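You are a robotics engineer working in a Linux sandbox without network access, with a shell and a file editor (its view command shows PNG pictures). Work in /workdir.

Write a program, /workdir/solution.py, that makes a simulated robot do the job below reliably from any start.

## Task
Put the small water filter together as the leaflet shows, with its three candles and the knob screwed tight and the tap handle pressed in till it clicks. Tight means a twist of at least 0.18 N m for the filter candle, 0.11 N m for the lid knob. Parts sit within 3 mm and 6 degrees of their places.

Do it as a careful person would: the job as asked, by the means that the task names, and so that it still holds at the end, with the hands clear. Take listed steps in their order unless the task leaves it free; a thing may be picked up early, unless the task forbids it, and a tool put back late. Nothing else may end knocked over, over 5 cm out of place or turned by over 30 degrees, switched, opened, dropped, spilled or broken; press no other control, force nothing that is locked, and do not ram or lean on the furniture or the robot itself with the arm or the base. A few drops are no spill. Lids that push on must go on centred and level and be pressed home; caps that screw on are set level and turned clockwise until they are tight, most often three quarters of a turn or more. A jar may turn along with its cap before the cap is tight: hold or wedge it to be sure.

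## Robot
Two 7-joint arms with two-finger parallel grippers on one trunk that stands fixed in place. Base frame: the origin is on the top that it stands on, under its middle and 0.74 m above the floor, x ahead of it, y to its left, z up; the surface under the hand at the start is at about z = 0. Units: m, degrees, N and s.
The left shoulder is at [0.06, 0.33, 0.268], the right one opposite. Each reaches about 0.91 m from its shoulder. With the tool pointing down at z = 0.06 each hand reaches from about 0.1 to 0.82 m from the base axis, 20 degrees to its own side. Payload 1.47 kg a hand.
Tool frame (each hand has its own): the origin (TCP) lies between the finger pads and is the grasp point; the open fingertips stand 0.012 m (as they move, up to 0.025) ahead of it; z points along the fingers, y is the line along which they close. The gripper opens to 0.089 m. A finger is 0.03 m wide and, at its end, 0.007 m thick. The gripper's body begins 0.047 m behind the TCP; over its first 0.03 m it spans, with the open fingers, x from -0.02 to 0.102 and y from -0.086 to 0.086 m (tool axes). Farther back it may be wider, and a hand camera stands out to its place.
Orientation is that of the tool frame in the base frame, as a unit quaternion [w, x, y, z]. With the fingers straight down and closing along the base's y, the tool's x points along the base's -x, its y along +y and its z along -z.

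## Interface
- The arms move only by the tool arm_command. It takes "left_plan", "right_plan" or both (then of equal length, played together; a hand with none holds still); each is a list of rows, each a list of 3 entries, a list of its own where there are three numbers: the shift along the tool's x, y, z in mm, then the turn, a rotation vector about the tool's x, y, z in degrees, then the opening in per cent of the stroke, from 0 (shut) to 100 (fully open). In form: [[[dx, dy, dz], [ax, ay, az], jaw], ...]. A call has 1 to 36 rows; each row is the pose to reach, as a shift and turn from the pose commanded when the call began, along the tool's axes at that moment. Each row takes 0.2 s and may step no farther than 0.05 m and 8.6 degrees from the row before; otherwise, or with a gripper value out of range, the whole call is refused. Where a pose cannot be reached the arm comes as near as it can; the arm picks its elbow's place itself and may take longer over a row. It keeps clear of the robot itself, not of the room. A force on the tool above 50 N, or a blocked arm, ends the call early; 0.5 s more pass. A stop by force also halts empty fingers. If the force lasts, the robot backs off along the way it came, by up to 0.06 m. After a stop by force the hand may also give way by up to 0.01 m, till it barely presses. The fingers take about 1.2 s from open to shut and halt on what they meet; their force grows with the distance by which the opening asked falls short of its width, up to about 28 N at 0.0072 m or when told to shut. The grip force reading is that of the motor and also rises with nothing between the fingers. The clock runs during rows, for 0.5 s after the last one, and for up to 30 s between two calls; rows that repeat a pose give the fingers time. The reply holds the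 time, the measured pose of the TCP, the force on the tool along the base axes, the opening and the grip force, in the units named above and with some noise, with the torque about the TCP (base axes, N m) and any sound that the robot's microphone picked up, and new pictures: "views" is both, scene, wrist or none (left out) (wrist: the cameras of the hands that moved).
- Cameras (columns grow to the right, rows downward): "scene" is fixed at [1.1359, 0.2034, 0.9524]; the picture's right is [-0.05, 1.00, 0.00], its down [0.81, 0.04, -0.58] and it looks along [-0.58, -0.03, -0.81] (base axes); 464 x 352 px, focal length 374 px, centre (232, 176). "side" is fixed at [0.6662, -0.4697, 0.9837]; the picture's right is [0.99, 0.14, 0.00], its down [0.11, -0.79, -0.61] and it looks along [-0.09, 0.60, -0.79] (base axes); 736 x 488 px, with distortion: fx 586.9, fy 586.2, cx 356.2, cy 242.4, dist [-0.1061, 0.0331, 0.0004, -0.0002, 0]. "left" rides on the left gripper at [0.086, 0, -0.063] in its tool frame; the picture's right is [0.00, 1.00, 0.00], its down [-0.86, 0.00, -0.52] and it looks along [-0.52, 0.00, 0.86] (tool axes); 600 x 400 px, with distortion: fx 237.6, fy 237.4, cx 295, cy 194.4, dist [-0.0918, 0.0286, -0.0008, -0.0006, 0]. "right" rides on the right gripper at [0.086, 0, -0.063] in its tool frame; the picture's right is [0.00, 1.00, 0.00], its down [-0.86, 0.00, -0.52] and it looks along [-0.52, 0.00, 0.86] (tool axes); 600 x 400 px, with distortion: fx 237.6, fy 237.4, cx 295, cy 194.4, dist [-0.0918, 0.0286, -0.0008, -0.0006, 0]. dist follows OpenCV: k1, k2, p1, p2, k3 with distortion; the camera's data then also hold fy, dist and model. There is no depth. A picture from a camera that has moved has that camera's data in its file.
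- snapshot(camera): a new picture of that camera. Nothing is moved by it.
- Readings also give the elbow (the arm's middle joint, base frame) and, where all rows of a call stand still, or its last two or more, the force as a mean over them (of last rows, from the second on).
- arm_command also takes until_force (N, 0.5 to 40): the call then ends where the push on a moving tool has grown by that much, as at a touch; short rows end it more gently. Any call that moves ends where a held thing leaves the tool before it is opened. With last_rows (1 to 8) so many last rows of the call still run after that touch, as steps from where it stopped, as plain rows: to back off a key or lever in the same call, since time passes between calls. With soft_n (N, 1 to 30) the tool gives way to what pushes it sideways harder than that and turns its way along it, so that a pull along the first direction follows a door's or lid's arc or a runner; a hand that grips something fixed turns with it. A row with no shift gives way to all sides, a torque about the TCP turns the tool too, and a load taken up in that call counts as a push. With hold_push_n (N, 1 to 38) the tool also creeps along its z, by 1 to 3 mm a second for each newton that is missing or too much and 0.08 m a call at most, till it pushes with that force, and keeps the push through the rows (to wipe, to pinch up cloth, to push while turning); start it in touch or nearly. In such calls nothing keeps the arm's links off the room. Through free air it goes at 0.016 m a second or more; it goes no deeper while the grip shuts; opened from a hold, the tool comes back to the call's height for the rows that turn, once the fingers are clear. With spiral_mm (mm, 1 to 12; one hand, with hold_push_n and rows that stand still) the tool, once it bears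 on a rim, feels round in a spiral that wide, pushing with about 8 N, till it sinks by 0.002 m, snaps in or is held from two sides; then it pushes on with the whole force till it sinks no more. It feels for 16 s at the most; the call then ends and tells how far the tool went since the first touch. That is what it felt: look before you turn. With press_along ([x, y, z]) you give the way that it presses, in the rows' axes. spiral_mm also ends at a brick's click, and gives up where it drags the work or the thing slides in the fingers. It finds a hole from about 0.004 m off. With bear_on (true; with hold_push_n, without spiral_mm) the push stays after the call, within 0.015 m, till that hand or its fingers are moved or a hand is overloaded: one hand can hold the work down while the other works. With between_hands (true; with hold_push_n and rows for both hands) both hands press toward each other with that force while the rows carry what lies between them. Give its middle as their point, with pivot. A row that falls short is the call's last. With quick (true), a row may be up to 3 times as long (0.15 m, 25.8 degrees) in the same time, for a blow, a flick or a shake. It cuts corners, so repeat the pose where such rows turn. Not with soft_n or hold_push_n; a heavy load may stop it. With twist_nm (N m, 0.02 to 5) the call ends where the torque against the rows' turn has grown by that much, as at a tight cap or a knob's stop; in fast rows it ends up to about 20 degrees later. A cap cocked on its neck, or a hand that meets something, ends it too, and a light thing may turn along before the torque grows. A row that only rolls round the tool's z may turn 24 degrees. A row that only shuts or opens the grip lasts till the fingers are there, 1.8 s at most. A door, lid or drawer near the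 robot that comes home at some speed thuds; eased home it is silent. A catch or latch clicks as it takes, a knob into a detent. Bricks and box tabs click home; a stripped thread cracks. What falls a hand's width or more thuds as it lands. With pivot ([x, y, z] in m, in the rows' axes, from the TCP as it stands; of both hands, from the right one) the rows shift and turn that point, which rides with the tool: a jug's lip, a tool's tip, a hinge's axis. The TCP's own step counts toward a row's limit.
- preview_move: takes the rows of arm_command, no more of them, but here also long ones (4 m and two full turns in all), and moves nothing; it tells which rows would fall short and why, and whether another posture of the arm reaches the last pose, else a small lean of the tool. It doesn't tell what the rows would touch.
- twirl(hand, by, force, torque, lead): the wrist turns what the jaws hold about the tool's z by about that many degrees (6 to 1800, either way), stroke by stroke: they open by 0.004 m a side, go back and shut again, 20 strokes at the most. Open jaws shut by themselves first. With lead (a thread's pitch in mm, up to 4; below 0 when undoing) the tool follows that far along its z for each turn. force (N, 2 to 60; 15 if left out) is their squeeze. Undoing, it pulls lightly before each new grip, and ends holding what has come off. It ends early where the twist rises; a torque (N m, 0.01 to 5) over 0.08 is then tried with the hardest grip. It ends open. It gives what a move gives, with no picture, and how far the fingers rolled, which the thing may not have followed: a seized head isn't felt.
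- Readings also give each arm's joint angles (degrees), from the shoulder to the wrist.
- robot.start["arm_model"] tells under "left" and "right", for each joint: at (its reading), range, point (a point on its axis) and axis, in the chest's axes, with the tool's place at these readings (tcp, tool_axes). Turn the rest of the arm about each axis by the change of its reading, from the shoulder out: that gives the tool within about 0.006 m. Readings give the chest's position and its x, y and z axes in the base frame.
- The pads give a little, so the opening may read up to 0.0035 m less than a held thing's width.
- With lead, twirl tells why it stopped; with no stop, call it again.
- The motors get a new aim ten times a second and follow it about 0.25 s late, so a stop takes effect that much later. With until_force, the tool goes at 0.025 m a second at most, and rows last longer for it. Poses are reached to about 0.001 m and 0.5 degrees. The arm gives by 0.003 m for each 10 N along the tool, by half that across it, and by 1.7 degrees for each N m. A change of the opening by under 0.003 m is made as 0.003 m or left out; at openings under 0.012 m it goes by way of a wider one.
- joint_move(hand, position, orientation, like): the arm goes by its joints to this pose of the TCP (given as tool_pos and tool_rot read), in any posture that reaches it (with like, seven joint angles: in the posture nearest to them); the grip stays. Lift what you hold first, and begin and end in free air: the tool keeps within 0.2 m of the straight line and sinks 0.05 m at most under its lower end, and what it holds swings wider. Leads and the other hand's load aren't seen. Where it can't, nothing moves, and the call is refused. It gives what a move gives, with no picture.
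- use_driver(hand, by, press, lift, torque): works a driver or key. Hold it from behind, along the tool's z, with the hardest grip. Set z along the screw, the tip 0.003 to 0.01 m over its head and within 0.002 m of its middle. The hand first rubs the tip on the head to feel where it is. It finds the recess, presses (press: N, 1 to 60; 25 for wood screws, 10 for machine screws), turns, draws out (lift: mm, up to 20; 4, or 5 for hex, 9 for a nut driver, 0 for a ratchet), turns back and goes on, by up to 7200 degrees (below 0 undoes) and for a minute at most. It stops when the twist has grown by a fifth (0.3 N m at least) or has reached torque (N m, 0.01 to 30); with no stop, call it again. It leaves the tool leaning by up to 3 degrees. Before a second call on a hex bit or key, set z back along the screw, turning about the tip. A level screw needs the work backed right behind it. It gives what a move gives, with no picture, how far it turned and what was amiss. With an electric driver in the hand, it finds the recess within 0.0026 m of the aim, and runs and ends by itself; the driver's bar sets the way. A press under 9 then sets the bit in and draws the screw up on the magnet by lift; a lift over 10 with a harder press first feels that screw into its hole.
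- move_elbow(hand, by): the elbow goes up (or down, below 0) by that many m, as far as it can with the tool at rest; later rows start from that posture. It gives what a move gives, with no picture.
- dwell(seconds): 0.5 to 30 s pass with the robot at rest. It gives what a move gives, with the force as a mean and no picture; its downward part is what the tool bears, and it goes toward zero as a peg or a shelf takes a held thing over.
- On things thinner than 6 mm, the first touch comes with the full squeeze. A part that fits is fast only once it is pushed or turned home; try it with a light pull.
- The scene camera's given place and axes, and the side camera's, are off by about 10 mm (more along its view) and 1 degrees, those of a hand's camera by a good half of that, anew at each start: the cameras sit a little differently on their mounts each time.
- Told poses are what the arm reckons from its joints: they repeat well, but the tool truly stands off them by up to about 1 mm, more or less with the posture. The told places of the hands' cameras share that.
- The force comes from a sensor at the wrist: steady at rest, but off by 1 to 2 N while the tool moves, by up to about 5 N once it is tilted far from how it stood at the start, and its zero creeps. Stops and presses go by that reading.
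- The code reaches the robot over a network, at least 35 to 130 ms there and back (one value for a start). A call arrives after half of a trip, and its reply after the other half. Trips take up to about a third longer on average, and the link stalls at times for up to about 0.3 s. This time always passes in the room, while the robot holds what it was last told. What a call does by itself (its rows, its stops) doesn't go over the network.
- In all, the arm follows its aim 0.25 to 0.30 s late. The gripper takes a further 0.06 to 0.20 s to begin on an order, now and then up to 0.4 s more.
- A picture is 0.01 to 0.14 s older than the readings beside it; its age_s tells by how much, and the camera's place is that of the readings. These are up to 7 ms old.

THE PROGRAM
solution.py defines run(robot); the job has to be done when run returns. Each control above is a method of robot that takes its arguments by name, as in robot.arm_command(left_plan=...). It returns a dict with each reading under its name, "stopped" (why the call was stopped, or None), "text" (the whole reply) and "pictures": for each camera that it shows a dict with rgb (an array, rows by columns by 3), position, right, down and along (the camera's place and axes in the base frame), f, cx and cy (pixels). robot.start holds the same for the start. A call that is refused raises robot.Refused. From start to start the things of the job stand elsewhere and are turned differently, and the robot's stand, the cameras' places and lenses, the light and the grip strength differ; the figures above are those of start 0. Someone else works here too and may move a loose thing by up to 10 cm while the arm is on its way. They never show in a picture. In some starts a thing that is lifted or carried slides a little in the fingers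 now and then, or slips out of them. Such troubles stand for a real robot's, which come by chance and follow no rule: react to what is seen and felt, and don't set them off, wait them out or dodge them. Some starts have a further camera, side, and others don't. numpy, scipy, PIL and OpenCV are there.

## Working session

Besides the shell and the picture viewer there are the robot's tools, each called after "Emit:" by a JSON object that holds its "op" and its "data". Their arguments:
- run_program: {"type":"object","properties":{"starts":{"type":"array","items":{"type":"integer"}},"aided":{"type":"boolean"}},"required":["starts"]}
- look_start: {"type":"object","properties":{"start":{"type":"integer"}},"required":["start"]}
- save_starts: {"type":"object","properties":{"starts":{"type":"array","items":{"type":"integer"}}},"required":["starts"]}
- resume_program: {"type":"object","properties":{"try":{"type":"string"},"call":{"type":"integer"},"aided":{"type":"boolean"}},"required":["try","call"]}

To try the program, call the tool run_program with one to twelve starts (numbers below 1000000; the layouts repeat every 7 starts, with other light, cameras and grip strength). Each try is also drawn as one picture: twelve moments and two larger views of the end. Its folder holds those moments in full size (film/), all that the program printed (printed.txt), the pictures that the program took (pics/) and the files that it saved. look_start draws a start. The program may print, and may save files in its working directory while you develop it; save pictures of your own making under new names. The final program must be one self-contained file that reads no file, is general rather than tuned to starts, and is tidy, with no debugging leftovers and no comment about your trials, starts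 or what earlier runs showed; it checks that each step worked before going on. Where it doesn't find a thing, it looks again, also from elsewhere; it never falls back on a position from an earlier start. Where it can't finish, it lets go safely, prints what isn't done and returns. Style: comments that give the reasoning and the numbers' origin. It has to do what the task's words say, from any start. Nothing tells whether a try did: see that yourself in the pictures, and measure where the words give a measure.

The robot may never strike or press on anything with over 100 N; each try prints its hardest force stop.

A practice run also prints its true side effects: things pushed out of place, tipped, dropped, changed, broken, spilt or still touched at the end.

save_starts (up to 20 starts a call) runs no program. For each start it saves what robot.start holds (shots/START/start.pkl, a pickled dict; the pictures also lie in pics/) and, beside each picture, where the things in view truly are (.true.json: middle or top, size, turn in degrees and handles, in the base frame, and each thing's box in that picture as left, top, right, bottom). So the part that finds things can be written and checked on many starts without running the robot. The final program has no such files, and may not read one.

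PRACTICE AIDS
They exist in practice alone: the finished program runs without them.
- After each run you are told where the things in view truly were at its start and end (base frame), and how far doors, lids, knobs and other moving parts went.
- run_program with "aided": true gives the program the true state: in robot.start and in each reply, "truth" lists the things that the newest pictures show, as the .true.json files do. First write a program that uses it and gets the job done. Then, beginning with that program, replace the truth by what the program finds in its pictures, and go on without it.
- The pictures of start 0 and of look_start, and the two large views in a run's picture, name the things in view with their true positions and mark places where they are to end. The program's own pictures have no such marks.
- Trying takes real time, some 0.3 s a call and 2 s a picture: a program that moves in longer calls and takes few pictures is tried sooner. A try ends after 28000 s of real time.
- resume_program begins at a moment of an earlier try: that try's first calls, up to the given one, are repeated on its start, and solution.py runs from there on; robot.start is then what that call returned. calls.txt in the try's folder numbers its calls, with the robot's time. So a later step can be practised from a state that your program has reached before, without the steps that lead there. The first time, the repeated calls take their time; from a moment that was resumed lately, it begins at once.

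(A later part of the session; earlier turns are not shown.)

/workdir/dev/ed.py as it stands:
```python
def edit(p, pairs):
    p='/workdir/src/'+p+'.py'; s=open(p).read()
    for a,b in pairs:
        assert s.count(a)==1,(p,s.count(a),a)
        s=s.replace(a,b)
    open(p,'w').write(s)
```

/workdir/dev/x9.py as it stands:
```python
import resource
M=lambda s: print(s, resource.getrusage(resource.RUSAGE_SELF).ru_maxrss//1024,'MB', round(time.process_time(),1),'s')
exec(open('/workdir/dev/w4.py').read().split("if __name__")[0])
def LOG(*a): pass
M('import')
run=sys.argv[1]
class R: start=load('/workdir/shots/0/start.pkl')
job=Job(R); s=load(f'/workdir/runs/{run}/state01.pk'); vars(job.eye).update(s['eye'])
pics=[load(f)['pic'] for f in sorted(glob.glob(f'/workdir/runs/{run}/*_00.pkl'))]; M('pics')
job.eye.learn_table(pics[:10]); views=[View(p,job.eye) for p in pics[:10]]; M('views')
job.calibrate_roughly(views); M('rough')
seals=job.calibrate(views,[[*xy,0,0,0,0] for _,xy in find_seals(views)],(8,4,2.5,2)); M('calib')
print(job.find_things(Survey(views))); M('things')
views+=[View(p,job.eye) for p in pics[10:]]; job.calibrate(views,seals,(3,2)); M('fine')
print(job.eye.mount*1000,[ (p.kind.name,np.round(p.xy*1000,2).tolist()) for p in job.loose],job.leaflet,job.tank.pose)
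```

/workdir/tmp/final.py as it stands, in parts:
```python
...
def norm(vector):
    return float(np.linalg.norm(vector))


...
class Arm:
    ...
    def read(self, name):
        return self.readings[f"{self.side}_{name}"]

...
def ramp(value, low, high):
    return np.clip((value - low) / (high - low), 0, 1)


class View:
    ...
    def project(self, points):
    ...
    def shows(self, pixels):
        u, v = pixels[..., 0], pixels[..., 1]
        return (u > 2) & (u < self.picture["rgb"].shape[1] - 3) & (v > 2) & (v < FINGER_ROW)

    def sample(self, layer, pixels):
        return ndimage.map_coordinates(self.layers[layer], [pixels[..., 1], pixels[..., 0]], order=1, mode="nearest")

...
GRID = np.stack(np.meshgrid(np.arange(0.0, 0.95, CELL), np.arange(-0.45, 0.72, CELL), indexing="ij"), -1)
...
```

```bash
cd /workdir && cat src/a_core.py src/b_vision.py
```

```text
"""Put the small water filter together as its leaflet shows.

The leaflet's order: tap handle, cartridge, candle plate, three seals, three candles, gasket,
upper chamber, strainer, lid, knob.

The left arm does the work, guided by its own hand camera, so that what it sees and what it touches
share the same errors. The right arm presses the tap handle in, and helps to stand a fallen part up.
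Every step is checked by sight, feel or sound. After any trouble the hand is emptied, the table is
looked over anew and the step is repeated.
"""

import contextlib
import itertools
import math

import cv2
import numpy as np
from scipy import ndimage
from scipy.optimize import least_squares, minimize
from scipy.spatial.transform import Rotation

MM = 1e-3
UP = np.array([0.0, 0.0, 1.0])


class Trouble(Exception):
    """A step did not go as it should. The job looks again and repeats the step."""


class Unseen(Trouble):
    """A thing is not seen where it should be."""


# ---------------------------------------------------------------------------------------------
# Geometry. Lengths are in metres and angles in degrees, in the base frame.
# ---------------------------------------------------------------------------------------------

def unit(angle):
    return np.array([math.cos(math.radians(angle)), math.sin(math.radians(angle))])


def bearing(vector):
    return math.degrees(math.atan2(vector[1], vector[0]))


def wrap(angle, period=360.0):
    return (angle + period / 2) % period - period / 2


def point(xy, z):
    return np.array([xy[0], xy[1], z], float)


def norm(vector):
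    return float(np.linalg.norm(vector))


def turn(axis, angle):
    return Rotation.from_rotvec(np.radians(angle) * np.asarray(axis, float)).as_matrix()


def angle_between(rot, other):
    return math.degrees(Rotation.from_matrix(rot.T @ other).magnitude())


def tool_axes(yaw, lean=0.0):
    """Fingers down and the camera's side toward yaw; lean tips the fingers toward that side."""
    c, s = unit(yaw)
    return np.array([[c, s, 0], [s, -c, 0], [0, 0, -1.0]]) @ turn([0, 1, 0], lean)


def leans(rot):
    """Whether the hand leans far: by more than 18 degrees."""
    return rot[2, 2] > -0.95


def erect(rot):
    """The upright hand with the same yaw, in place of one that leans far."""
    return tool_axes(bearing(rot[:, 1]) + 90) if leans(rot) else rot


def fingertip(opening):
    """How far the fingertips stand ahead of the TCP: they swing on links 55 mm long."""
    return math.sqrt(0.055 ** 2 - (opening / 2 - 0.0089) ** 2) - 0.030


# ---------------------------------------------------------------------------------------------
# The arms
# ---------------------------------------------------------------------------------------------

STROKE = 0.0888         # the gripper's full opening
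SHOULDER_Z = 0.268
UPPER_ARM = (0.293, 0.0525)     # along the link and across it, from robot.start["arm_model"]
FOREARM = (0.3425, 0.0775)
HAND = (0.246, 0.076)           # from the wrist to the TCP, along the tool and across it
ROLL_LIMIT = 168.0      # the last joint ends at 175 degrees; driven past it, the elbow swings out
# Balls that enclose the hand, the wrist with its motor to either side, and the forearm: see Arm.posture.
LINK_RADII = np.array([0.05, 0.055, 0.065, 0.06, 0.055, 0.055, 0.055, 0.055, 0.08, 0.08])


class Posture:
    """angles: of the joints. spare: how much reach is left. links: points along the hand and the forearm.

    It counts as possible if the elbow and the wrist keep a few degrees off the ends of their ranges."""

    def __init__(self, angles, spare, links):
        self.angles, self.spare, self.links, self.roll = angles, spare, links, angles[6]
        self.possible = spare > 0.012 and abs(self.roll) < ROLL_LIMIT and angles[3] < 172 and -85 < angles[5] < 165


class Arm:
    """One arm. Its elbow is kept up, in the upright plane through shoulder and hand."""

    def __init__(self, robot, side, readings):
        self.robot, self.side, self.readings = robot, side, readings
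        self.sign = 1 if side == "right" else -1
        self.shoulder = np.array(robot.start["arm_model"][side]["point"][0][:2])
        self.jaw = self.opening
        self.goal = (self.pos, self.rot)

    def read(self, name):
        return self.readings[f"{self.side}_{name}"]

    @property
    def pos(self):
        return np.array(self.read("tool_pos"), float)

    @property
    def rot(self):
        w, x, y, z = self.read("tool_rot")
        return Rotation.from_quat([x, y, z, w]).as_matrix()

    @property
    def yaw(self):
        return wrap(bearing(self.rot[:, 1]) + 90)

    @property
    def opening(self):
        return self.read("opening")

    @property
    def force(self):
        return np.array(self.read("force"), float)

    @property
    def moment(self):
        return np.array(self.read("moment"), float)

    @property
    def roll_left(self):
        """How far the wrist can still roll clockwise."""
        return ROLL_LIMIT - self.sign * self.read("joint angles")[6]

    def holds(self, width, play=2.5 * MM):
        """Whether the fingers have stopped on something that wide. The pads give a little."""
        return abs(self.opening - width) < play and self.opening > self.jaw + 0.6 * MM

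    def outward(self, xy):
        return bearing(np.asarray(xy)[:2] - self.shoulder)

    def posture(self, pos, rot):
        """The elbow-up posture for a pose.

        The wrist lies somewhere on a circle round the tool's axis. It is where the wrist's hinge
        comes square to the forearm, with the forearm rolled least."""
        fingers = rot[:, 2]
        behind = pos - HAND[0] * fingers
        first = np.cross(fingers, point(unit(self.outward(behind) + 90), 0))
        around = np.radians(np.arange(-180, 180, 3))[:, None]
        offset = (np.cos(around) * first + np.sin(around) * np.cross(fingers, first)) / norm(first)
        wrist, hinge = behind - HAND[1] * offset, np.cross(offset, fingers)
        (x, y), rise = (wrist[:, :2] - self.shoulder).T, wrist[:, 2] - SHOULDER_Z
        swing, out = np.arctan2(y, x), np.hypot(x, y)
        a, b, span = norm(UPPER_ARM), norm(FOREARM), np.hypot(out, rise)
        d, bend_a, bend_b = np.clip(span, 0.1, a + b - 1e-4), *np.radians([bearing(UPPER_ARM), bearing(FOREARM)])
        lift = np.arctan2(out, rise) - np.arccos((a * a + d * d - b * b) / (2 * a * d)) - bend_a
        elbow = np.arccos((a * a + b * b - d * d) / (2 * a * b)) - bend_a - bend_b
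        slope = elbow - lift
        forearm = np.stack([np.sin(slope) * np.cos(swing), np.sin(slope) * np.sin(swing), -np.cos(slope)], 1)
        level = np.stack([-np.sin(swing), np.cos(swing), 0 * swing], 1)
        twist = np.arctan2((np.cross(level, hinge) * forearm).sum(1), (level * hinge).sum(1))
        k = np.argmin(3 * abs((forearm * hinge).sum(1)) + abs(twist))
        pitch = math.atan2(forearm[k] @ offset[k], forearm[k] @ fingers)
        roll = math.atan2(-offset[k] @ rot[:, 1], offset[k] @ rot[:, 0])
        angles = np.degrees([swing[k], lift[k], 0, math.pi - elbow[k], twist[k], pitch, roll])
        angles[[0, 4, 6]] *= self.sign      # the arms mirror each other
        links = [pos - back * fingers for back in (0.13, 0.19, 0.25)] + [(behind + wrist[k]) / 2]
        links += [wrist[k] - back * forearm[k] + side * hinge[k] for back in (0, 0.08) for side in (-0.045, 0.045)]
        links += [wrist[k] - back * forearm[k] for back in (0.16, 0.24)]
        return Posture(angles, a + b - span[k], np.array(links))

    def within_reach(self, pos, rot):
        """The same place, drawn in toward the shoulder as far as the arm's length asks."""
        pos = np.array(pos, float)
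        while self.posture(pos, rot).spare < 0.015:
            pos[:2] -= 0.005 * unit(self.outward(pos))
        return pos

    def call(self, name, **args):
        reply = getattr(self.robot, name)(**args)
        self.readings.update(reply)
        if reply.get("heard"):
            self.readings["sounds"].append(reply["heard"])
        return reply

    def play(self, rows, **options):
        """Send (shift in m, turn in degrees) rows in the tool's axes; return why they stopped."""
        plan = [[(np.asarray(shift) / MM).tolist(), np.asarray(rotation, float).tolist(),
                 min(100.0, 100 * self.jaw / STROKE)] for shift, rotation in rows]
        stopped = self.call("arm_command", **{self.side + "_plan": plan}, views="none", **options)["stopped"]
        # The stops that were asked for, at a touch, a twist or the end of a press, are no trouble.
        if stopped and not any(words in stopped for words in ("as was asked", "amount asked", "it sank")):
            raise Trouble(stopped)
        return stopped

    def move(self, pos, rot=None, jaw=None, share=1.0, **options):
        """A straight line, or that share of it. It starts from the measured pose, so that errors don't add up."""
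        self.goal = (np.array(pos, float), self.goal[1] if rot is None else rot)
        self.jaw = self.jaw if jaw is None else jaw
        shift = share * self.rot.T @ (self.goal[0] - self.pos)
        rotation = share * Rotation.from_matrix(self.rot.T @ self.goal[1]).as_rotvec(degrees=True)
        # A call has 36 rows at most, and its steps stay well under the 50 mm and 8.6 degrees allowed.
        count = min(36, max(1, math.ceil(max(norm(shift) / 0.035, norm(rotation) / 7))))
        return self.play([(shift * k / count, rotation * k / count) for k in range(1, count + 1)], **options)

    def to_height(self, z, **options):
        return self.move(point(self.goal[0], z), **options)

    def settle(self):
        """Joint friction leaves the tool up to a millimetre off: measure at rest and correct."""
        self.call("dwell", seconds=0.5)
        for _ in range(2):
            tilt = Rotation.from_matrix(self.rot.T @ self.goal[1]).as_rotvec(degrees=True)
            if norm(self.goal[0] - self.pos) < 0.4 * MM and norm(tilt[:2]) < 0.3:
                break
            self.move(self.goal[0])
        if norm(self.goal[0] - self.pos) > 3 * MM or angle_between(self.rot, self.goal[1]) > 3:
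            raise Trouble("the hand does not get to its place")

    def travel(self, pos, rot, bound_for=None):
        """By the joints, into the posture that suits the place it is bound for after that.

        Between two elbow-up postures the hand stays level and arches upward."""
        x, y, z, w = Rotation.from_matrix(rot).as_quat()
        self.goal = (np.array(pos, float), rot)
        stopped = self.call("joint_move", hand=self.side, position=self.goal[0].tolist(),
                            orientation=[float(v) for v in (w, x, y, z)],
                            like=self.posture(pos if bound_for is None else bound_for, rot).angles.tolist())["stopped"]
        if stopped:
            raise Trouble(stopped)

    def grip(self, width):
        self.jaw = width
        self.play([(np.zeros(3), np.zeros(3))])

    def press(self, force):
        """Creep straight down until the tool bears with that force."""
        self.play([(np.zeros(3), np.zeros(3))] * 3, hold_push_n=force, press_along=(-self.rot[2]).tolist())

    def sink(self, force):
        """Press on for as long as the tool keeps sinking."""
        for _ in range(5):
            before = self.pos[2]
            self.press(force)
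            if before - self.pos[2] < 0.7 * MM or self.force[2] > force - 1.5:
                break

    def ease(self):
        """Take the load off. Under a press the arm gives by about 0.5 mm a newton."""
        self.play([(self.rot[2] * 0.5 * MM * max(0.0, self.force[2] - 1), np.zeros(3))])

    def bear(self, force):
        """Change the downward push to that force by position, so that the arm stays stiff.

        A pressing arm also shoves outward; drawing in by 0.15 mm a newton and giving way to what
        is left over keeps the push upright."""
        more = force - self.force[2]
        aside = 0.2 * self.force[:2] - 0.12 * more * unit(self.outward(self.pos))
        self.play([(self.rot.T @ point(aside, -0.5 * more) * MM, np.zeros(3))] * 2)

    def roll(self, angle, step, about=None, **options):
        """Turn clockwise, seen from above, about the upright line through the TCP or another point."""
        count, down = math.ceil(abs(angle) / step), -self.rot[2]
        arm = np.zeros(3) if about is None else self.rot.T @ (self.pos - about)
        if about is None:
            down = np.array([0.0, 0.0, 1.0])    # only a pure roll may take long steps
        angles = angle * np.arange(1, count + 1) / count
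        self.goal = (self.goal[0], turn(UP, -angle) @ self.goal[1])
        return self.play([(turn(down, a) @ arm - arm, a * down) for a in angles], **options)


# ---------------------------------------------------------------------------------------------
# Pictures of the left hand camera
# ---------------------------------------------------------------------------------------------

CAMERA_AT = (0.086, 0.063)      # ahead of the TCP along the tool's x, and above it
FINGER_ROW = 225                # below this picture row the fingers may be in view


class Eye:
    """What has to be learnt about the camera: its true mounting, and the table's colour in it."""

    def __init__(self, picture, arm):
        # The pictures' told places lie some 2 mm off those that the told tool poses imply. It is the
        # tool that has to meet the things, so the camera is placed from the tool's pose.
        self.place = arm.rot.T @ (picture["position"] - arm.pos)
        axes = np.stack([picture[name] for name in ("right", "down", "along")], 1)
        self.axes = Rotation.from_matrix(arm.rot.T @ axes).as_matrix()
        self.mount = np.zeros(6)    # shift along the camera's own axes, and turn about them in radians
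        self.table = np.ones(3)

    def learn_table(self, pictures):
        """The table is the one large surface that is greener than it is red."""
        pixels = np.concatenate([cv2.blur(p["rgb"], (5, 5))[:FINGER_ROW:4, ::4].reshape(-1, 3) for p in pictures])
        pixels = pixels[pixels[:, 1] > 40].astype(float)
        redness = np.log((pixels[:, 0] + 3) / (pixels[:, 1] + 3))
        split = np.percentile(redness, [15, 85]).mean()
        self.table = np.median(pixels[redness < split], axis=0)


def ramp(value, low, high):
    return np.clip((value - low) / (high - low), 0, 1)


class View:
    """One picture, with layers that tell its colours apart, measured against the table's colour."""

    def __init__(self, picture, eye):
        self.picture, self.eye = picture, eye
        self.tool_pos, self.tool_rot = picture["tool"]
        rgb = cv2.GaussianBlur(picture["rgb"].astype(np.float32), (0, 0), 0.8)
        r, g, b = np.moveaxis((rgb + 3) / (eye.table + 3).astype(np.float32), -1, 0)
        red, blue, light = np.log(r / g), np.log(b / g), np.log(g)
        # Against the table, grey things have a log red of 0.2 and black ones a log light of -1.5;
        # seals have a red of 1.2; hard blue plastic has a blue of 0.55, the clear chamber one of 0.08.
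        plain = ramp(red, 0.7, 0.5) * ramp(blue, 0.35, 0.25)
        black = ramp(light, -0.9, -1.2) * plain
        tint = ramp(blue - red, 0.05, 0.11) * ramp(blue, 0.35, 0.25)
        grey = ramp(red, 0.06, 0.12) * plain
        self.layers = {
            "table": ramp(red, 0.12, 0.06) * ramp(blue - red, 0.11, 0.05) * (1 - black),
            "grey": np.maximum(grey, black), "pale": grey * (1 - black), "black": black, "tint": tint,
            "dull": np.maximum(grey, ramp(light, -0.7, -1.0) * plain),
            "red": ramp(red, 0.5, 0.8), "blue": ramp(blue, 0.25, 0.4),
            "spot": grey * ramp(light - cv2.blur(light, (25, 25)), 0.1, 0.25),
            # Edges are traced in layers that mix linearly, so that blur doesn't move them.
            # "warm" and "cold" vanish on the table whatever the shadows on it.
            "warm": (r - g) * 4, "cold": (b - r) * 3, "light": g, "dark": -g}

    @property
    def pos(self):
        return self.tool_pos + self.tool_rot @ (self.eye.place + self.eye.axes @ self.eye.mount[:3])

    @property
    def rot(self):
        return self.tool_rot @ self.eye.axes @ Rotation.from_rotvec(self.eye.mount[3:]).as_matrix()

    def project(self, points):
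        p = self.picture
        q = (points - self.pos) @ self.rot
        depth = np.maximum(q[..., 2], 1e-3)
        x, y = np.clip(q[..., 0] / depth, -2, 2), np.clip(q[..., 1] / depth, -2, 2)
        k1, k2, p1, p2, k3 = p.get("dist", np.zeros(5))
        s = x * x + y * y
        gain = 1 + s * (k1 + s * (k2 + s * k3))
        return np.stack([p["cx"] + p["f"] * (x * gain + 2 * p1 * x * y + p2 * (s + 2 * x * x)),
                         p["cy"] + p.get("fy", p["f"]) * (y * gain + p1 * (s + 2 * y * y) + 2 * p2 * x * y)], -1)

    def shows(self, pixels):
        u, v = pixels[..., 0], pixels[..., 1]
        return (u > 2) & (u < self.picture["rgb"].shape[1] - 3) & (v > 2) & (v < FINGER_ROW)

    def sample(self, layer, pixels):
        return ndimage.map_coordinates(self.layers[layer], [pixels[..., 1], pixels[..., 0]], order=1, mode="nearest")

    def around(self, layer, centre, radius):
        """The layer's values along a level circle."""
        return self.sample(layer, self.project(centre + [point(radius * unit(angle), 0) for angle in range(0, 360, 8)]))


# ---------------------------------------------------------------------------------------------
# Finding things roughly: all pictures are laid on level planes, where a thing's colours
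# coincide only at its true place and height.
# ---------------------------------------------------------------------------------------------

CELL = 3 * MM       # the grid covers all that the left arm can reach of the table
GRID = np.stack(np.meshgrid(np.arange(0.0, 0.95, CELL), np.arange(-0.45, 0.72, CELL), indexing="ij"), -1)


class Survey:
    def __init__(self, views):
        self.views, self.planes = views, {}

    def plane(self, layer, z):
        """The layer's weighted sum over all views on the plane at height z, and the weights."""
        if z not in self.planes:
            self.planes[z] = []
            for view in self.views:
                points = np.dstack([GRID, np.full(GRID.shape[:2], z)])
                pixels = view.project(points).astype(np.float32)
                rays = points - view.pos
                steep = -rays[..., 2] / np.linalg.norm(rays, axis=-1)
                # Slanting looks count for little: in them tall things hide their neighbours.
                self.planes[z].append((pixels, (view.shows(pixels) * ramp(steep, 0.45, 1) ** 2).astype(np.float32)))
        total = sum(weight * cv2.remap(view.layers[layer], pixels, None, cv2.INTER_LINEAR)
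                    for view, (pixels, weight) in zip(self.views, self.planes[z]))
        return total, sum(weight for _, weight in self.planes[z])

    def share(self, layer, inner, outer, z):
        """For every cell: how much of the ring around it, at height z, is of that colour."""
        steps = np.arange(-math.ceil(outer / CELL), math.ceil(outer / CELL) + 1) * CELL
        radius = np.hypot(*np.meshgrid(steps, steps))
        ring = ((radius >= inner) & (radius <= outer)).astype(np.float32)
        total, weight = (cv2.filter2D(m, -1, ring / ring.sum(), borderType=cv2.BORDER_CONSTANT)
                         for m in self.plane(layer, z))
        return total / (weight + 0.02)

    def score(self, marks, foot=0.0):
        """marks: (colour, inner radius, outer radius, height, share), lengths in mm.

        The share is what to expect of that colour; one below 0 is what rules the place out."""
        return np.prod([np.clip(self.share(layer, inner * MM, outer * MM, foot + z * MM) / share + (share < 0), 0, 1)
                        for layer, inner, outer, z, share in marks], axis=0)


def cells_within(xy, radius):
    return np.linalg.norm(GRID - xy, axis=-1) < radius


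def peak(score):
    """The best cell's score, and the middle of the cells around it that are nearly as good."""
    best = np.unravel_index(np.argmax(score), score.shape)
    weight = np.clip(score - 0.85 * score[best], 0, None) * cells_within(GRID[best], 0.012) + 1e-12
    return float(score[best]), (GRID * weight[..., None]).sum((0, 1)) / weight.sum()


# ---------------------------------------------------------------------------------------------
# Measuring things finely: known edges are traced in the pictures and the pose is fitted to them.
# A pose is x, y, z (of the thing's foot), its yaw, and its tilts about x and y.
# ---------------------------------------------------------------------------------------------

X, Y, Z, YAW, TILT_X, TILT_Y = range(6)


class Edge:
    """Points of an edge with level outward normals. The layer is higher inside than outside.

    Where the wall below the edge faces the camera, the outline is that wall's foot, `wall` lower."""

    def __init__(self, points, normals, layer, wall=0.0):
        self.points, self.normals, self.layer, self.wall = np.array(points), np.array(normals), layer, wall


def circle(radius, z, layer, wall=0.0, centre=(0, 0), hole=False, arc=(0, 360)):
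    """Lengths in mm. A hole's layer is higher outside its edge."""
    angles = np.radians(np.linspace(*arc, max(12, round(radius * (arc[1] - arc[0]) / 360 * 0.8)), endpoint=False))
    normals = np.stack([np.cos(angles), np.sin(angles), 0 * angles], 1)
    return Edge((point(centre, z) + radius * normals) * MM, -normals if hole else normals, layer,
                wall and wall * MM)


def polygon(corners, z, layer, wall=0.0, along=(0.25, 0.42, 0.58, 0.75)):
    corners = np.array(corners, float)
    sides = list(zip(corners, np.roll(corners, -1, axis=0)))
    return Edge([point(a + (b - a) * t, z) * MM for a, b in sides for t in along],
                [point(unit(bearing(b - a) - 90), 0) for a, b in sides for _ in along], layer, wall and wall * MM)


def pose_axes(pose):
    return turn([1, 0, 0], pose[TILT_X]) @ turn([0, 1, 0], pose[TILT_Y]) @ turn(UP, pose[YAW])


def place(view, edge, pose):
    """The points of an edge that this view can see: in the thing's frame, in the room, and their normals."""
    axes = pose_axes(pose)
    points, normals = edge.points.copy(), edge.normals @ axes.T
    facing = ((view.pos - pose[:3] - points @ axes.T) * normals).sum(1) > 0
    if edge.wall is None:
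        points, normals = points[~facing], normals[~facing]
    else:
        points[facing, 2] -= edge.wall
    return points, pose[:3] + points @ axes.T, normals


def contrast(views, outline, pose, shifts=np.zeros((1, 3))):
    """For each shift of the pose: how much the layers fall off across the outline."""
    total = np.zeros(len(shifts))
    for view in views:
        for edge in outline:
            _, world, normals = place(view, edge, pose)
            for gap in (1.2 * MM, 2.5 * MM):
                inner, outer = (view.project(world + shifts[:, None] + side * normals) for side in (-gap, gap))
                drop = np.clip(view.sample(edge.layer, inner) - view.sample(edge.layer, outer), -0.6, 0.6)
                total += (drop * view.shows(inner) * view.shows(outer)).sum(1) / max(len(world), len(edge.points) / 3)
    return total


def trace(view, edge, pose, reach):
    """Where the edge truly runs in the picture, looking up to `reach` to either side of it.

    Returns the model's points, the pixels found for them, the metres along the normal that a
    step in the picture stands for, and how many points were in view."""
    points, world, normals = place(view, edge, pose)
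    tangents = np.cross(pose_axes(pose)[:, 2], normals)
    step, span = 0.2 * MM, 5
    offsets = np.arange(-round(reach / step) - span, round(reach / step) + span + 1) * step
    strip = (world[:, None, None] + offsets[:, None, None] * normals[:, None, None]
             + np.array([-1, 0, 1])[:, None] * MM * tangents[:, None, None])
    pixels = view.project(strip)
    seen = view.shows(pixels).all((1, 2))
    profile = view.sample(edge.layer, pixels).mean(2)
    drop = profile[:, :-2 * span] - profile[:, 2 * span:]
    offsets = offsets[span:-span]
    best = np.argmax(drop * np.exp(-0.4 * (offsets / reach) ** 2), axis=1)
    rows = np.arange(len(best))
    found = seen & (best > 0) & (best < len(offsets) - 1) & (drop[rows, best] > 0.06)
    # The middle of the slope's top part is steadier than its highest sample.
    top = np.clip(drop - 0.6 * drop[rows, best][:, None], 0, None) * (abs(offsets - offsets[best][:, None]) < 1.5 * MM)
    offset = (top * offsets).sum(1) / (top.sum(1) + 1e-9)
    at = view.project(world + offset[:, None] * normals)
    run = view.project(world + offset[:, None] * normals + MM * tangents) - at
    across = np.stack([run[:, 1], -run[:, 0]], 1)
    gauge = ((view.project(world + (offset[:, None] + MM) * normals) - at) * across).sum(1)
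    return points[found], at[found], across[found] * (MM / gauge[found])[:, None], int(seen.sum())


def fit(views, things, free, reaches=(6, 3, 2), eye=None):
    """Fit the `free` entries of the poses of things = [(edges, pose)], and the eye's mounting if given.

    Returns the poses and, for each, the least share of any edge's points that lie on the model."""
    poses = np.array([pose for _, pose in things], float)
    edges = [(k, edge) for k, (outline, _) in enumerate(things) for edge in outline]
    free, scale = list(free), np.array([MM, MM, MM, 1, 1, 1])
    for reach in reaches:
        traces = [(n, k, view, *trace(view, edge, poses[k], reach * MM))
                  for n, (k, edge) in enumerate(edges) for view in views]
        first, mount = poses.copy(), eye and eye.mount.copy()

        def misses(x):
            # Blur and bevels make an edge seem a little wider or narrower all round: x[n] allows for it.
            shifts = x[len(edges):len(edges) + len(things) * len(free)].reshape(len(things), -1)
            poses[:, free] = first[:, free] + shifts * scale[free]
            if eye:
                eye.mount = mount + x[-6:] * np.repeat([MM, 0.005], 3)
            frames = [pose_axes(pose).T for pose in poses]
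            return [((view.project(poses[k, :3] + points @ frames[k]) - at) * gauge).sum(1) / MM + x[n]
                    for n, k, view, points, at, gauge, _ in traces]

        count = len(edges) + len(things) * len(free) + (6 if eye else 0)
        pull = np.where(np.arange(count) < len(edges), 2.0, 0.01)
        x = least_squares(lambda x: np.concatenate(misses(x) + [pull * x]), np.zeros(count),
                          loss="cauchy", f_scale=reach / 8, max_nfev=30).x
        result = misses(x)
    hits, seen = np.zeros(len(edges)), np.zeros(len(edges))
    for (n, *_, in_view), miss in zip(traces, result):
        hits[n] += (abs(miss) < 0.7).sum() * (abs(x[n]) < 2.2)
        seen[n] += in_view
    shares = hits / np.maximum(seen, 6)
    return poses, [min(s for (k, _), s in zip(edges, shares) if k == thing) for thing in range(len(things))]


def measure(views, outline, pose, free=(X, Y), slack=0.0, period=None):
    """Fit one thing that may be `slack` off the given pose, and twice that in height.

    With a period it may be turned anyhow. Returns its pose and the share of its edges that were found."""
    pose = np.array(pose, float)
    steps = [np.arange(-far, far + MM, 2 * MM) if axis in free else [0]
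             for axis, far in ((X, slack), (Y, slack), (Z, 2 * slack))]
    shifts = np.array([(x, y, z) for x in steps[X] for y in steps[Y] for z in steps[Z]])
    yaws = np.arange(0, period, 4) if period else [pose[YAW]]
    table = np.array([contrast(views, outline, [*pose[:3], yaw, *pose[4:]], shifts) for yaw in yaws])
    row, column = np.unravel_index(np.argmax(table), table.shape)
    pose[:3], pose[YAW] = pose[:3] + shifts[column], yaws[row]
    # The coarse search hardly tells a hexagon's corners from its flats: the fit is begun at other yaws too.
    fits = [fit(views, [(outline, pose + extra * np.eye(6)[YAW])], free, (4, 2.5))
            for extra in ((0, period / 3, -period / 3) if period else (0,))]
    poses, _ = max(fits, key=lambda found: found[1][0])
    poses, shares = fit(views, [(outline, poses[0])], free, (2, 2))
    return poses[0], shares[0]
```

```bash
cd /workdir && grep -n "\.plane(\|\.planes\|Survey(" src/*.py; cat dev/ed.py; python3 dev/x9.py 045_start116
```

```text
src/b_vision.py:103:        self.views, self.planes = views, {}
src/b_vision.py:107:        if z not in self.planes:
src/b_vision.py:108:            self.planes[z] = []
src/b_vision.py:115:                self.planes[z].append((pixels, (view.shows(pixels) * ramp(steep, 0.45, 1) ** 2).astype(np.float32)))
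src/b_vision.py:117:                    for view, (pixels, weight) in zip(self.views, self.planes[z]))
src/b_vision.py:118:        return total, sum(weight for _, weight in self.planes[z])
src/b_vision.py:126:                         for m in self.plane(layer, z))
src/c_parts.py:112:    score, peaks = Survey(views).score(SEAL.marks), []
src/d_bench.py:281:        missing = self.find_things(Survey(views))
src/d_bench.py:366:        return self.find_things(Survey([View(picture, self.eye) for picture in self.survey_pictures()]))
def edit(p, pairs):
    p='/workdir/src/'+p+'.py'; s=open(p).read()
    for a,b in pairs:
        assert s.count(a)==1,(p,s.count(a),a)
        s=s.replace(a,b)
    open(p,'w').write(s)
import 102 MB 0.9 s
pics 111 MB 0.9 s
views 267 MB 1.1 s
rough 283 MB 2.3 s
calib 309 MB 4.5 s
[]
things 466 MB 13.3 s
fine 466 MB 14.1 s
[ 6.8 -2.1 -0.2 -4.2  4.3  1.2] [('chamber', [371.22, -104.6]), ('gasket', [198.37, -3.1]), ('plate', [616.26, 307.42]), ('lid', [754.18, 172.29]), ('strainer', [198.93, -2.63]), ('cartridge', [584.56, 517.36]), ('candle', [716.63, 359.84]), ('candle', [484.29, 245.78]), ('candle', [644.93, 458.71]), ('seal', [644.82, -10.36]), ('seal', [691.92, 60.43]), ('seal', [575.34, 115.98]), ('knob', [562.29, 201.97]), ('handle', [523.73, 164.98])] [array([0.5, 0.5]), 135] [  0.4   0.1   0.  320.    0.    0. ]
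```

```bash
cd /workdir && cat src/c_parts.py src/c2_fallen.py
```

```text
# ---------------------------------------------------------------------------------------------
# The parts. Their sizes, in mm, were measured in calibrated pictures.
# ---------------------------------------------------------------------------------------------

TAP_OUT = 117.5     # from the tank's axis to the tap's bore
STUD_OUT = 36       # from the plate's middle to each of its three studs
STUDS = [STUD_OUT * unit(angle) for angle in (0, 120, 240)]
HEXAGON = [14 * unit(angle) for angle in range(-30, 330, 60)]


class Grip:
    """tip: the fingertips' height above the part's foot. width: the part's there. opening: the
    fingers' on their way there. yaws: the tool's, counted from the part's."""

    def __init__(self, tip, width, opening, yaws=range(0, 360, 10)):
        self.tip, self.width, self.opening, self.yaws = tip * MM, width * MM, opening * MM, yaws


class Kind:
    """radius, height: its bulk. marks: see Survey.score. outline: its edges. grips: the best first.
    period: the turn after which it looks the same, if its yaw matters. neck: above which height it is how slim.
    inner: x, y, radius and top of what stands up round a thing that lies on it."""

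    def __init__(self, name, radius, height, marks, outline, grips=(), period=None, neck=None, inner=()):
        self.name, self.radius, self.height = name, radius * MM, height * MM
        self.marks, self.outline, self.grips, self.period = marks, outline, grips, period
        self.posts = np.array([(radius, neck[0]), (neck[1], height)] if neck else [(radius, height)]) * MM
        self.inner = np.array(inner) * MM


TANK = Kind("tank", 72, 135, [("grey", 0, 66, 135, 1), ("grey", 58, 68, 135, 1), ("table", 77, 86, 135, 0.8)],
            [circle(72, 135, "warm")])
CHAMBER = Kind("chamber", 67.5, 115,
               [("tint", 60, 66, 15, 0.75), ("tint", 60, 66, 100, 0.75), ("table", 72, 80, 100, 0.5)],
               [circle(67.5, 115, "cold", 115)], [Grip(95, 4.8, 24)])
STRAINER = Kind("strainer", 70, 24, [("grey", 0, 66, 24, 1), ("pale", 0, 45, 8, 0.9), ("table", 76, 85, 24, 0.9)],
                [circle(70, 24, "warm", None)], [Grip(8, 14, 32)])
GASKET = Kind("gasket", 67, 9, [("black", 61, 66, 8, 0.8), ("black", 0, 50, 8, -1)],
              [circle(67, 9, "dark", None), circle(59.5, 9, "dark", 9, hole=True)], [Grip(1.2, 8.8, 22)])
PLATE = Kind("plate", 72, 34, [("pale", 0, 66, 24, 1), ("spot", 31, 41, 24, 0.15), ("table", 77, 86, 24, 0.9)],
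             [circle(72, 30, "warm")] + [circle(6, 30, "light", None, stud) for stud in STUDS],
             [Grip(17.5, 14, 30, range(0, 360, 60))], 120,      # the fingers pass between the studs
             inner=[(0, 0, 7, 34), *[(*stud, 6, 30) for stud in STUDS],
                    *[(*74 * unit(angle), 5.5, 30) for angle in range(0, 360, 4)]])
LID = Kind("lid", 72, 44, [("pale", 0, 69, 8, 1), ("spot", 25, 60, 8, -0.15), ("table", 77, 86, 8, 0.9)],
           [circle(72, 12, "warm", 3)], [Grip(21.5, 17.5, 36)], neck=(17, 9), inner=[(0, 0, 9, 44)])
CARTRIDGE = Kind("cartridge", 32, 97, [("grey", 0, 29, 35, 1), ("pale", 0, 5, 86, 1), ("table", 40, 48, 24, 0.8)],
                 [circle(32, 35, "warm", None)], [Grip(70, 14, 36)], neck=(35, 7))
CANDLE = Kind("candle", 20, 86, [("blue", 0, 10, 86, 1), ("pale", 0, 12, 35, 0.5), ("table", 27, 34, 86, 0.5)],
              [circle(20, 72, "warm", None), polygon(HEXAGON, 86, "cold", None)], [Grip(48, 38.4, 54)], 60, (72, 14))
SEAL = Kind("seal", 15, 8, [("red", 7, 13, 8, 1), ("table", 21, 27, 0, 0.8)],
            [circle(15, 8, "warm", 8)], [Grip(1.7, 26.7, 44)])
KNOB = Kind("knob", 17, 22, [("black", 0, 13, 15, 1), ("table", 24, 30, 15, 0.7)],
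            [circle(16.7, 22, "dark", 22)], [Grip(6.5, 33.5, 48)])
HANDLE = Kind("handle", 19, 36, [("blue", 0, 6, 24, 1), ("table", 23, 29, 24, 0.8)],
              [polygon([(19, -5), (19, 5), (-19, 5), (-19, -5)], 36, "cold", 16, (0.08, 0.14, 0.2, 0.8, 0.86, 0.92))],
              [Grip(25, 38, 47, (90, 270)), Grip(25, 10, 20, (0, 180))], 180)

TAP = circle(11.3, 62, "dark", None, (TAP_OUT, 0), arc=(-130, 140))
STUD = circle(6, 0, "light", None)
STEM = circle(7, 97, "light", None)
HANDLE_IN_TAP = polygon([(TAP_OUT + 5, -19), (TAP_OUT + 5, 19), (TAP_OUT - 5, 19), (TAP_OUT - 5, -19)], 82, "cold", 16,
                        (0.08, 0.14, 0.2, 0.8, 0.86, 0.92))


class Part:
    def __init__(self, kind, pose):
        self.kind, self.pose = kind, np.array(pose, float)

    @property
    def xy(self):
        return self.pose[:2].copy()

    @property
    def top(self):
        return self.pose[Z] + self.kind.height

    @property
    def posts(self):
        return [(*self.xy, radius, self.pose[Z] + top) for radius, top in self.kind.posts]

    @property
    def inner_posts(self):
        spin = turn(UP, self.pose[YAW])[:2, :2]
        return [(*(self.xy + spin @ (x, y)), radius, self.pose[Z] + top) for x, y, radius, top in self.kind.inner]


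def identify(survey, kind, others, foot=0.0, allowed=True):
    """The likeliest place for such a part, off the other parts, where its edges are found too."""
    score = survey.score(kind.marks, foot) * allowed
    for other in others:
        score[cells_within(other.xy, other.kind.radius + 0.7 * kind.radius)] = 0
    best, found = 0.58, None        # right colours without any of the edges make 0.6
    for _ in range(4):
        value, xy = peak(score)
        if value <= best:
            break
        score[cells_within(xy, max(0.02, kind.radius / 2))] = 0
        top = point(xy, foot + kind.height)
        views = sorted((view for view in survey.views if view.shows(view.project(top))),
                       key=lambda view: norm(view.pos[:2] - xy))[:3]
        pose, share = measure(views, kind.outline, [*xy, foot, 0, 0, 0], (X, Y, YAW), 6 * MM, kind.period)
        if value * (0.6 + 0.4 * share) > best:
            best, found = value * (0.6 + 0.4 * share), Part(kind, pose if share > 0.6 else [*xy, *pose[2:]])
    return found


def find_seals(views):
    """The three likeliest places of seals, each with its score."""
    score, peaks = Survey(views).score(SEAL.marks), []
    for _ in range(3):
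        peaks.append(peak(score))
        score[cells_within(peaks[-1][1], 0.025)] = 0
    return peaks


def tap_direction(survey, xy):
    """The tap is the one black thing that stands out from the tank's wall, 40 to 60 mm up."""
    angles = np.arange(0, 360, 2)
    black = 0
    for out, z in ((92, 0.04), (TAP_OUT, 0.05)):
        cells = (xy + out * MM * np.array([unit(angle) for angle in angles]) - GRID[0, 0]) / CELL
        black = black + ndimage.map_coordinates(survey.share("black", 0, 0.007, z), cells.T, order=1)
    return angles[np.argmax(ndimage.gaussian_filter1d(black, 1, mode="wrap"))]


LEAFLET = (0.42, 0.193, 0.265)      # its width, and how far its top edge lies behind and above its foot


def find_leaflet(survey):
    """The middle of the leaflet's foot and the way it leans: paper on its slope, table before and beside it.

    The floor is as pale as the paper: only the table beside the leaflet tells it from the table's edge."""
    width, depth, height = LEAFLET
    table = survey.share("table", 0, 0.012, 0)
    marks = [(table, a * width, -0.02) for a in (-0.45, -0.25, 0, 0.25, 0.45)]
    marks += [(table, a * (width / 2 + 0.025), back) for a in (-1, 1) for back in (0, 0.025, 0.05)]
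    for z in (0.024, 0.086):
        paper = survey.share("pale", 0, 0.012, z)
        marks += [(paper, a * width, z * depth / height) for a in (-0.46, -0.25, 0, 0.25, 0.46)]
    best = (0, None, None)
    for lean in range(0, 360, 3):
        score = sum(ndimage.shift(layer, np.round(-(unit(lean - 90) * along + unit(lean) * back) / CELL), order=0)
                    for layer, along, back in marks) / len(marks)
        best = max(best, (*peak(score), lean), key=lambda entry: entry[0])
    return best


# ---------------------------------------------------------------------------------------------
# Parts that have fallen over. They may lie anyhow, so their whole silhouettes are matched.
# ---------------------------------------------------------------------------------------------

def drum(radius, low, high, layer):
    return np.array([point(radius * unit(angle), z) for angle in range(0, 360, 30) for z in (low, high)]) * MM, layer


def tube(inner, outer, height, layer):
    return [(np.array([point(radius * unit(angle + step), z) for radius in (inner, outer) for step in (0, 30)
                       for z in (0, height)]) * MM, layer) for angle in range(0, 360, 30)]


class Shape:
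    """pieces: convex solids and their colours. middle: the height of its bulk. rests: the tilts at
    which it can lie still. marks: as in Survey.score, but true however it lies.

    holds: where the pads' middle goes (across and along its axis), its width there and the opening.
    slant: a tilt from which it surely drops back onto its foot."""

    def __init__(self, pieces, middle, rests, marks, holds, slant):
        self.middle, self.rests, self.marks, self.slant = middle * MM, rests, marks, slant
        self.pieces = [(points - self.middle * UP, layer) for points, layer in pieces]
        self.points = np.vstack([points for points, _ in self.pieces])
        self.colour = pieces[0][1]
        self.holds = [(np.array([0, y, z - middle]) * MM, Grip(0, width, opening)) for y, z, width, opening in holds]

    def height(self, axes):
        """Of its middle, when it touches the table."""
        return -(self.points @ axes[2]).min()


BAR = np.array([(x, y, z) for x in (-5, 5) for y in (-19, 19) for z in (20, 36)]) * MM, "blue"
SHAPES = {
    CHAMBER: Shape(tube(64, 67.5, 115, "tint"), 57.5, (90,), [("tint", 0, 66, 67, 0.6), ("table", 90, 105, 67, 0.5)],
                   [(-64.5, 110, 7, 28), (64.5, 110, 7, 28)], 4),
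    GASKET: Shape(tube(60, 68, 9, "black"), 4.5, (8, 15), [("black", 55, 71, 20, 0.4), ("black", 0, 45, 20, -1)],
                  [(-63, 15, 8.8, 22), (63, 15, 8.8, 22)], 4),
    PLATE: Shape([drum(68, 0, 9, "grey"), drum(73, 9, 30, "grey")], 17, (10,), PLATE.marks, [(0, 30, 14, 24)], 4),
    LID: Shape([drum(57, 0, 9, "grey"), drum(73, 9, 12, "grey")], 9, (10,), LID.marks, [(0, 33, 17.5, 32)], 4),
    STRAINER: Shape([drum(63, 0, 20, "grey"), drum(71, 20, 24, "grey")], 12, (10,), STRAINER.marks,
                    [(0, 20, 14, 30)], 4),
    CARTRIDGE: Shape([drum(32, 0, 35, "grey"), drum(7, 35, 97, "grey")], 17.5, (90, 112),
                     [("grey", 0, 18, 32, 1), ("table", 45, 60, 32, 0.6)], [(0, 75, 14, 28)], 10),
    CANDLE: Shape([drum(20, 0, 14, "blue"), drum(20, 14, 72, "pale"), drum(13, 72, 86, "blue")], 43, (90,),
                  [("pale", 0, 14, 25, 1), ("blue", 30, 42, 25, 0.2)],
                  [(0, 55, 39, 50), (0, 35, 39, 50), (0, 92, 26, 36), (0, 8, 39, 50)], 4),
    SEAL: Shape([drum(15, 0, 8, "red")], 4, (42, 90), [("red", 0, 12, 12, 0.6)], [(0, 4, 27, 40)], 35),
    KNOB: Shape([drum(8.5, 0, 7, "dull"), drum(17, 7, 20, "dull"), drum(15, 20, 22, "dull")], 14, (39, 84, 180),
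                [("black", 0, 14, 15, 0.7), ("table", 24, 30, 15, 0.6)], [(0, 15, 33, 45)], 10),
    HANDLE: Shape([drum(5.5, 0, 16, "blue"), drum(10.5, 16, 20, "blue"), BAR], 24, (110, 180),
                  [("blue", 0, 9, 12, 1), ("table", 26, 32, 12, 0.6)], [(0, 29, 38, 48), (0, 36, 38, 48)], 3)}
LEVELS = (0.0, 0.012, 0.024)    # the table, the lid or the plate's floor, and the strainer's rim


class Lying:
    """A part whose axis may be tilted toward a heading."""

    def __init__(self, kind, middle, heading, tilt):
        self.kind, self.shape, self.middle = kind, SHAPES[kind], np.array(middle, float)
        self.heading, self.tilt = heading + 180 * (wrap(tilt) < 0), abs(wrap(tilt))
        self.xy, self.axes = self.middle[:2], turn(UP, self.heading) @ turn([0, 1, 0], self.tilt)
        self.foot = self.middle - self.shape.middle * self.axes[:, 2]

    @property
    def top(self):
        return self.middle[2] + self.shape.height(-self.axes)

    @property
    def posts(self):
        inset = min(self.kind.radius, self.kind.height / 2)
        return [(*(self.foot + along * self.axes[:, 2])[:2], self.kind.radius, self.top)
                for along in np.linspace(inset, self.kind.height - inset, 4)]

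    def readings(self):
        """The ways to think of it: either end may be its top, and on its foot or its head it has no heading."""
        if self.kind in (CHAMBER, SEAL) and self.tilt > 60:
            return [self, Lying(self.kind, self.middle, self.heading + 180, 180 - self.tilt)]
        if not 15 < self.tilt < 165 and self.kind.radius < 0.06 or self.tilt == 0:
            step = {HANDLE: 180, PLATE: 60}.get(self.kind, 20)
            return [Lying(self.kind, self.middle, self.heading + side, 180 * (self.tilt > 90))
                    for side in range(0, 360, step)]
        return [self]


RING = 10       # pixels round a silhouette that should not have its colour
INSET = 0.8     # pixels by which a painted silhouette comes out wider than the patch in a picture


def likeness(views, part, colour=None):
    """How well the part's silhouettes and the patches of its colours (or of that one) cover each other, from 0 to 1."""
    pieces = [(part.middle + points @ part.axes.T, colour or layer) for points, layer in part.shape.pieces]
    layers = sorted({layer for _, layer in pieces})
    scores = []
    for view in views:
        pieces.sort(key=lambda piece: -norm(piece[0].mean(0) - view.pos))
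        pixels = view.project(np.vstack([points for points, _ in pieces]))
        low = np.clip(pixels.min(0) - RING, 0, None).astype(int)
        high = np.minimum(pixels.max(0) + RING, (view.picture["rgb"].shape[1], FINGER_ROW)).astype(int)
        if (high - low).min() < RING + 4:
            return 0.0
        window = np.s_[low[1]:high[1], low[0]:high[0]]
        paint, first = np.zeros((high - low)[::-1], np.uint8), 0
        for points, layer in pieces:
            corners = pixels[first:first + len(points)] - low
            spokes = corners - corners.mean(0)
            corners -= INSET * spokes / (np.linalg.norm(spokes, axis=1, keepdims=True) + 1e-9)
            hull = cv2.convexHull(np.round(corners * 16).astype(np.int32))
            cv2.fillConvexPoly(paint, hull, 1 + layers.index(layer), cv2.LINE_8, 4)
            first += len(points)
        around = cv2.dilate(paint, np.ones((2 * RING + 1,) * 2, np.uint8)) * (paint == 0)
        hit, spill = (np.array([view.layers[layer][window][area == 1 + n].sum() for n, layer in enumerate(layers)])
                      for area in (paint, around))
        size = np.bincount(paint.ravel(), minlength=1 + len(layers))[1:]
        scores.append(np.sqrt(hit / (size + spill + 1)).mean() ** 2)       # each of its colours has to be there
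    return float(np.mean(scores))


def climb(score, seeds, steps, tries):
    """The highest score that is reached from any of the seeds, and where."""
    simplex = np.vstack([np.zeros(len(steps)), np.diag(steps)])
    best = min((minimize(lambda x: -score(x), seed, method="Nelder-Mead",
                         options=dict(initial_simplex=seed + simplex, maxfev=tries)) for seed in np.array(seeds)),
               key=lambda result: result.fun)
    return -best.fun, best.x


def find_lie(views, kind, xy):
    """How a part near xy stands or lies: the likeness, and the part."""
    shape, found = SHAPES[kind], []
    for tilt, level in [(0, level) for level in LEVELS] + [(tilt, 0) for tilt in shape.rests]:
        z = level + shape.height(turn([0, 1, 0], tilt))

        def resting(x):
            return likeness(views, Lying(kind, point(x, z), x[2], tilt))

        def leaning(x):     # on a neighbour it may lie a little otherwise
            return likeness(views, Lying(kind, x[:3], *x[3:])) - 0.001 * abs(x[4] - tilt) - 2 * abs(x[2] - z) - level

        seeds = [[*xy, heading] for heading in range(0, 360 if tilt else 180, 45)]
        _, (x, y, heading) = climb(resting, seeds, (5 * MM, 5 * MM, 20), 40)
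        found.append(climb(leaning, [[x, y, z, heading, tilt]], (2 * MM, 2 * MM, 4 * MM, 8, 6), 150))
    value, pose = max(found, key=lambda best: best[0])
    LOG("lie", kind.name, [(round(float(p[4])), round(float(v), 2)) for v, p in found], pose[:3] * 1000, pose[3:])
    return value, Lying(kind, pose[:3], *pose[3:])


def find_aloft(views, kind, xy, heights, others):
    """How a coloured part lies on the filter, where it can rest at any height and tilt: the likeness, and the part.

    The points that have its colour in nearly all views show where it is, and which ways its axis may point."""
    steps = np.arange(-0.13, 0.13, CELL)
    points = np.stack(np.meshgrid(xy[0] + steps, xy[1] + steps, np.arange(*heights, CELL)), -1).reshape(-1, 3)
    for other in others:
        points = points[np.linalg.norm(points[:, :2] - other.xy, axis=1) > kind.radius + CELL]
    colour = "black" if kind is KNOB else None      # the lid is dull too
    votes = np.mean([view.sample(colour or SHAPES[kind].colour, view.project(points)) for view in views], axis=0)
    cloud = points[votes > 0.68]                    # three views of four
    if len(cloud) < 10:
        return 0.0, None
    axes = np.linalg.eigh(np.cov(cloud.T))[1].T
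    seeds = [[*cloud.mean(0), bearing(axis), 90 - bearing((norm(axis[:2]), axis[2]))] for axis in (*axes, *-axes)]
    value, pose = climb(lambda x: likeness(views, Lying(kind, x[:3], *x[3:]), colour), seeds,
                        (6 * MM, 6 * MM, 6 * MM, 15, 15), 250)
    LOG("aloft", kind.name, len(cloud), value, pose[:3] * 1000, pose[3:])
    return value, Lying(kind, pose[:3], pose[3], wrap(pose[4], 180 if kind in (SEAL, GASKET, CHAMBER) else 360))


def find_stray(survey, kind, allowed):
    """The likeliest place for a part that has been moved or has fallen, if it is in sight."""
    score, best, found = np.maximum(survey.score(SHAPES[kind].marks), survey.score(kind.marks)) * allowed, 0.35, None
    for _ in range(5):
        value, xy = peak(score)
        if value < 0.8 * best:
            break
        score[cells_within(xy, max(0.025, kind.radius))] = 0
        views = sorted((view for view in survey.views if view.shows(view.project(point(xy, SHAPES[kind].middle)))),
                       key=lambda view: norm(view.pos[:2] - xy))[:4]
        LOG("stray", kind.name, round(value, 2), xy * 1000, len(views))
        if len(views) > 1:
            like, part = find_lie(views, kind, xy)
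            like *= 0.7 + 0.3 * value
            if like > best and allowed[cells_within(part.xy, CELL)].any():
                best, found = like, part
    return found
```

```bash
cd /workdir && cp -r src dev/src_045 && python3 - <<'E'
exec(open('dev/ed.py').read())
edit('b_vision',[('''            self.planes[z] = []
            for view in self.views:
                points = np.dstack([GRID, np.full(GRID.shape[:2], z)])
                pixels = view.project(points).astype(np.float32)
                rays = points - view.pos
                steep = -rays[..., 2] / np.linalg.norm(rays, axis=-1)
                # Slanting looks count for little: in them tall things hide their neighbours.
                self.planes[z].append((pixels, (view.shows(pixels) * ramp(steep, 0.45, 1) ** 2).astype(np.float32)))
        total = sum(weight * cv2.remap(view.layers[layer], pixels, None, cv2.INTER_LINEAR)
                    for view, (pixels, weight) in zip(self.views, self.planes[z]))
        return total, sum(weight for _, weight in self.planes[z])
''','''            self.planes[z] = []
            points = np.dstack([GRID, np.full(GRID.shape[:2], z)])
            for view in self.views:
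                pixels, rays = view.project(points), points - view.pos
                # Slanting looks count for little: in them tall things hide their neighbours.
                weight = view.shows(pixels) * ramp(-rays[..., 2] / np.linalg.norm(rays, axis=-1), 0.45, 1) ** 2
                seen = weight > 0
                self.planes[z].append((seen, pixels[seen].astype(np.float32), weight[seen].astype(np.float32)))
        total, weights = np.zeros((2, *GRID.shape[:2]), np.float32)
        for view, (seen, pixels, weight) in zip(self.views, self.planes[z]):
            total[seen] += weight * view.sample(layer, pixels)
            weights[seen] += weight
        return total, weights
''')])
E
python3 dev/x9.py 045_start116
```

```text
import 102 MB 0.7 s
pics 111 MB 0.7 s
views 266 MB 0.9 s
rough 281 MB 1.8 s
calib 289 MB 3.5 s
[]
things 337 MB 15.0 s
fine 374 MB 16.4 s
[ 6.8 -2.1 -0.2 -4.3  4.3  1.2] [('chamber', [371.24, -104.58]), ('gasket', [198.37, -3.09]), ('plate', [616.25, 307.43]), ('lid', [754.18, 172.23]), ('strainer', [198.94, -2.62]), ('cartridge', [584.57, 517.36]), ('candle', [716.63, 359.83]), ('candle', [484.29, 245.79]), ('candle', [644.92, 458.7]), ('seal', [644.83, -10.38]), ('seal', [691.91, 60.43]), ('seal', [575.34, 115.97]), ('knob', [562.29, 201.97]), ('handle', [523.75, 164.97])] [array([0.5, 0.5]), 135] [  0.4   0.1   0.  320.    0.    0. ]
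```

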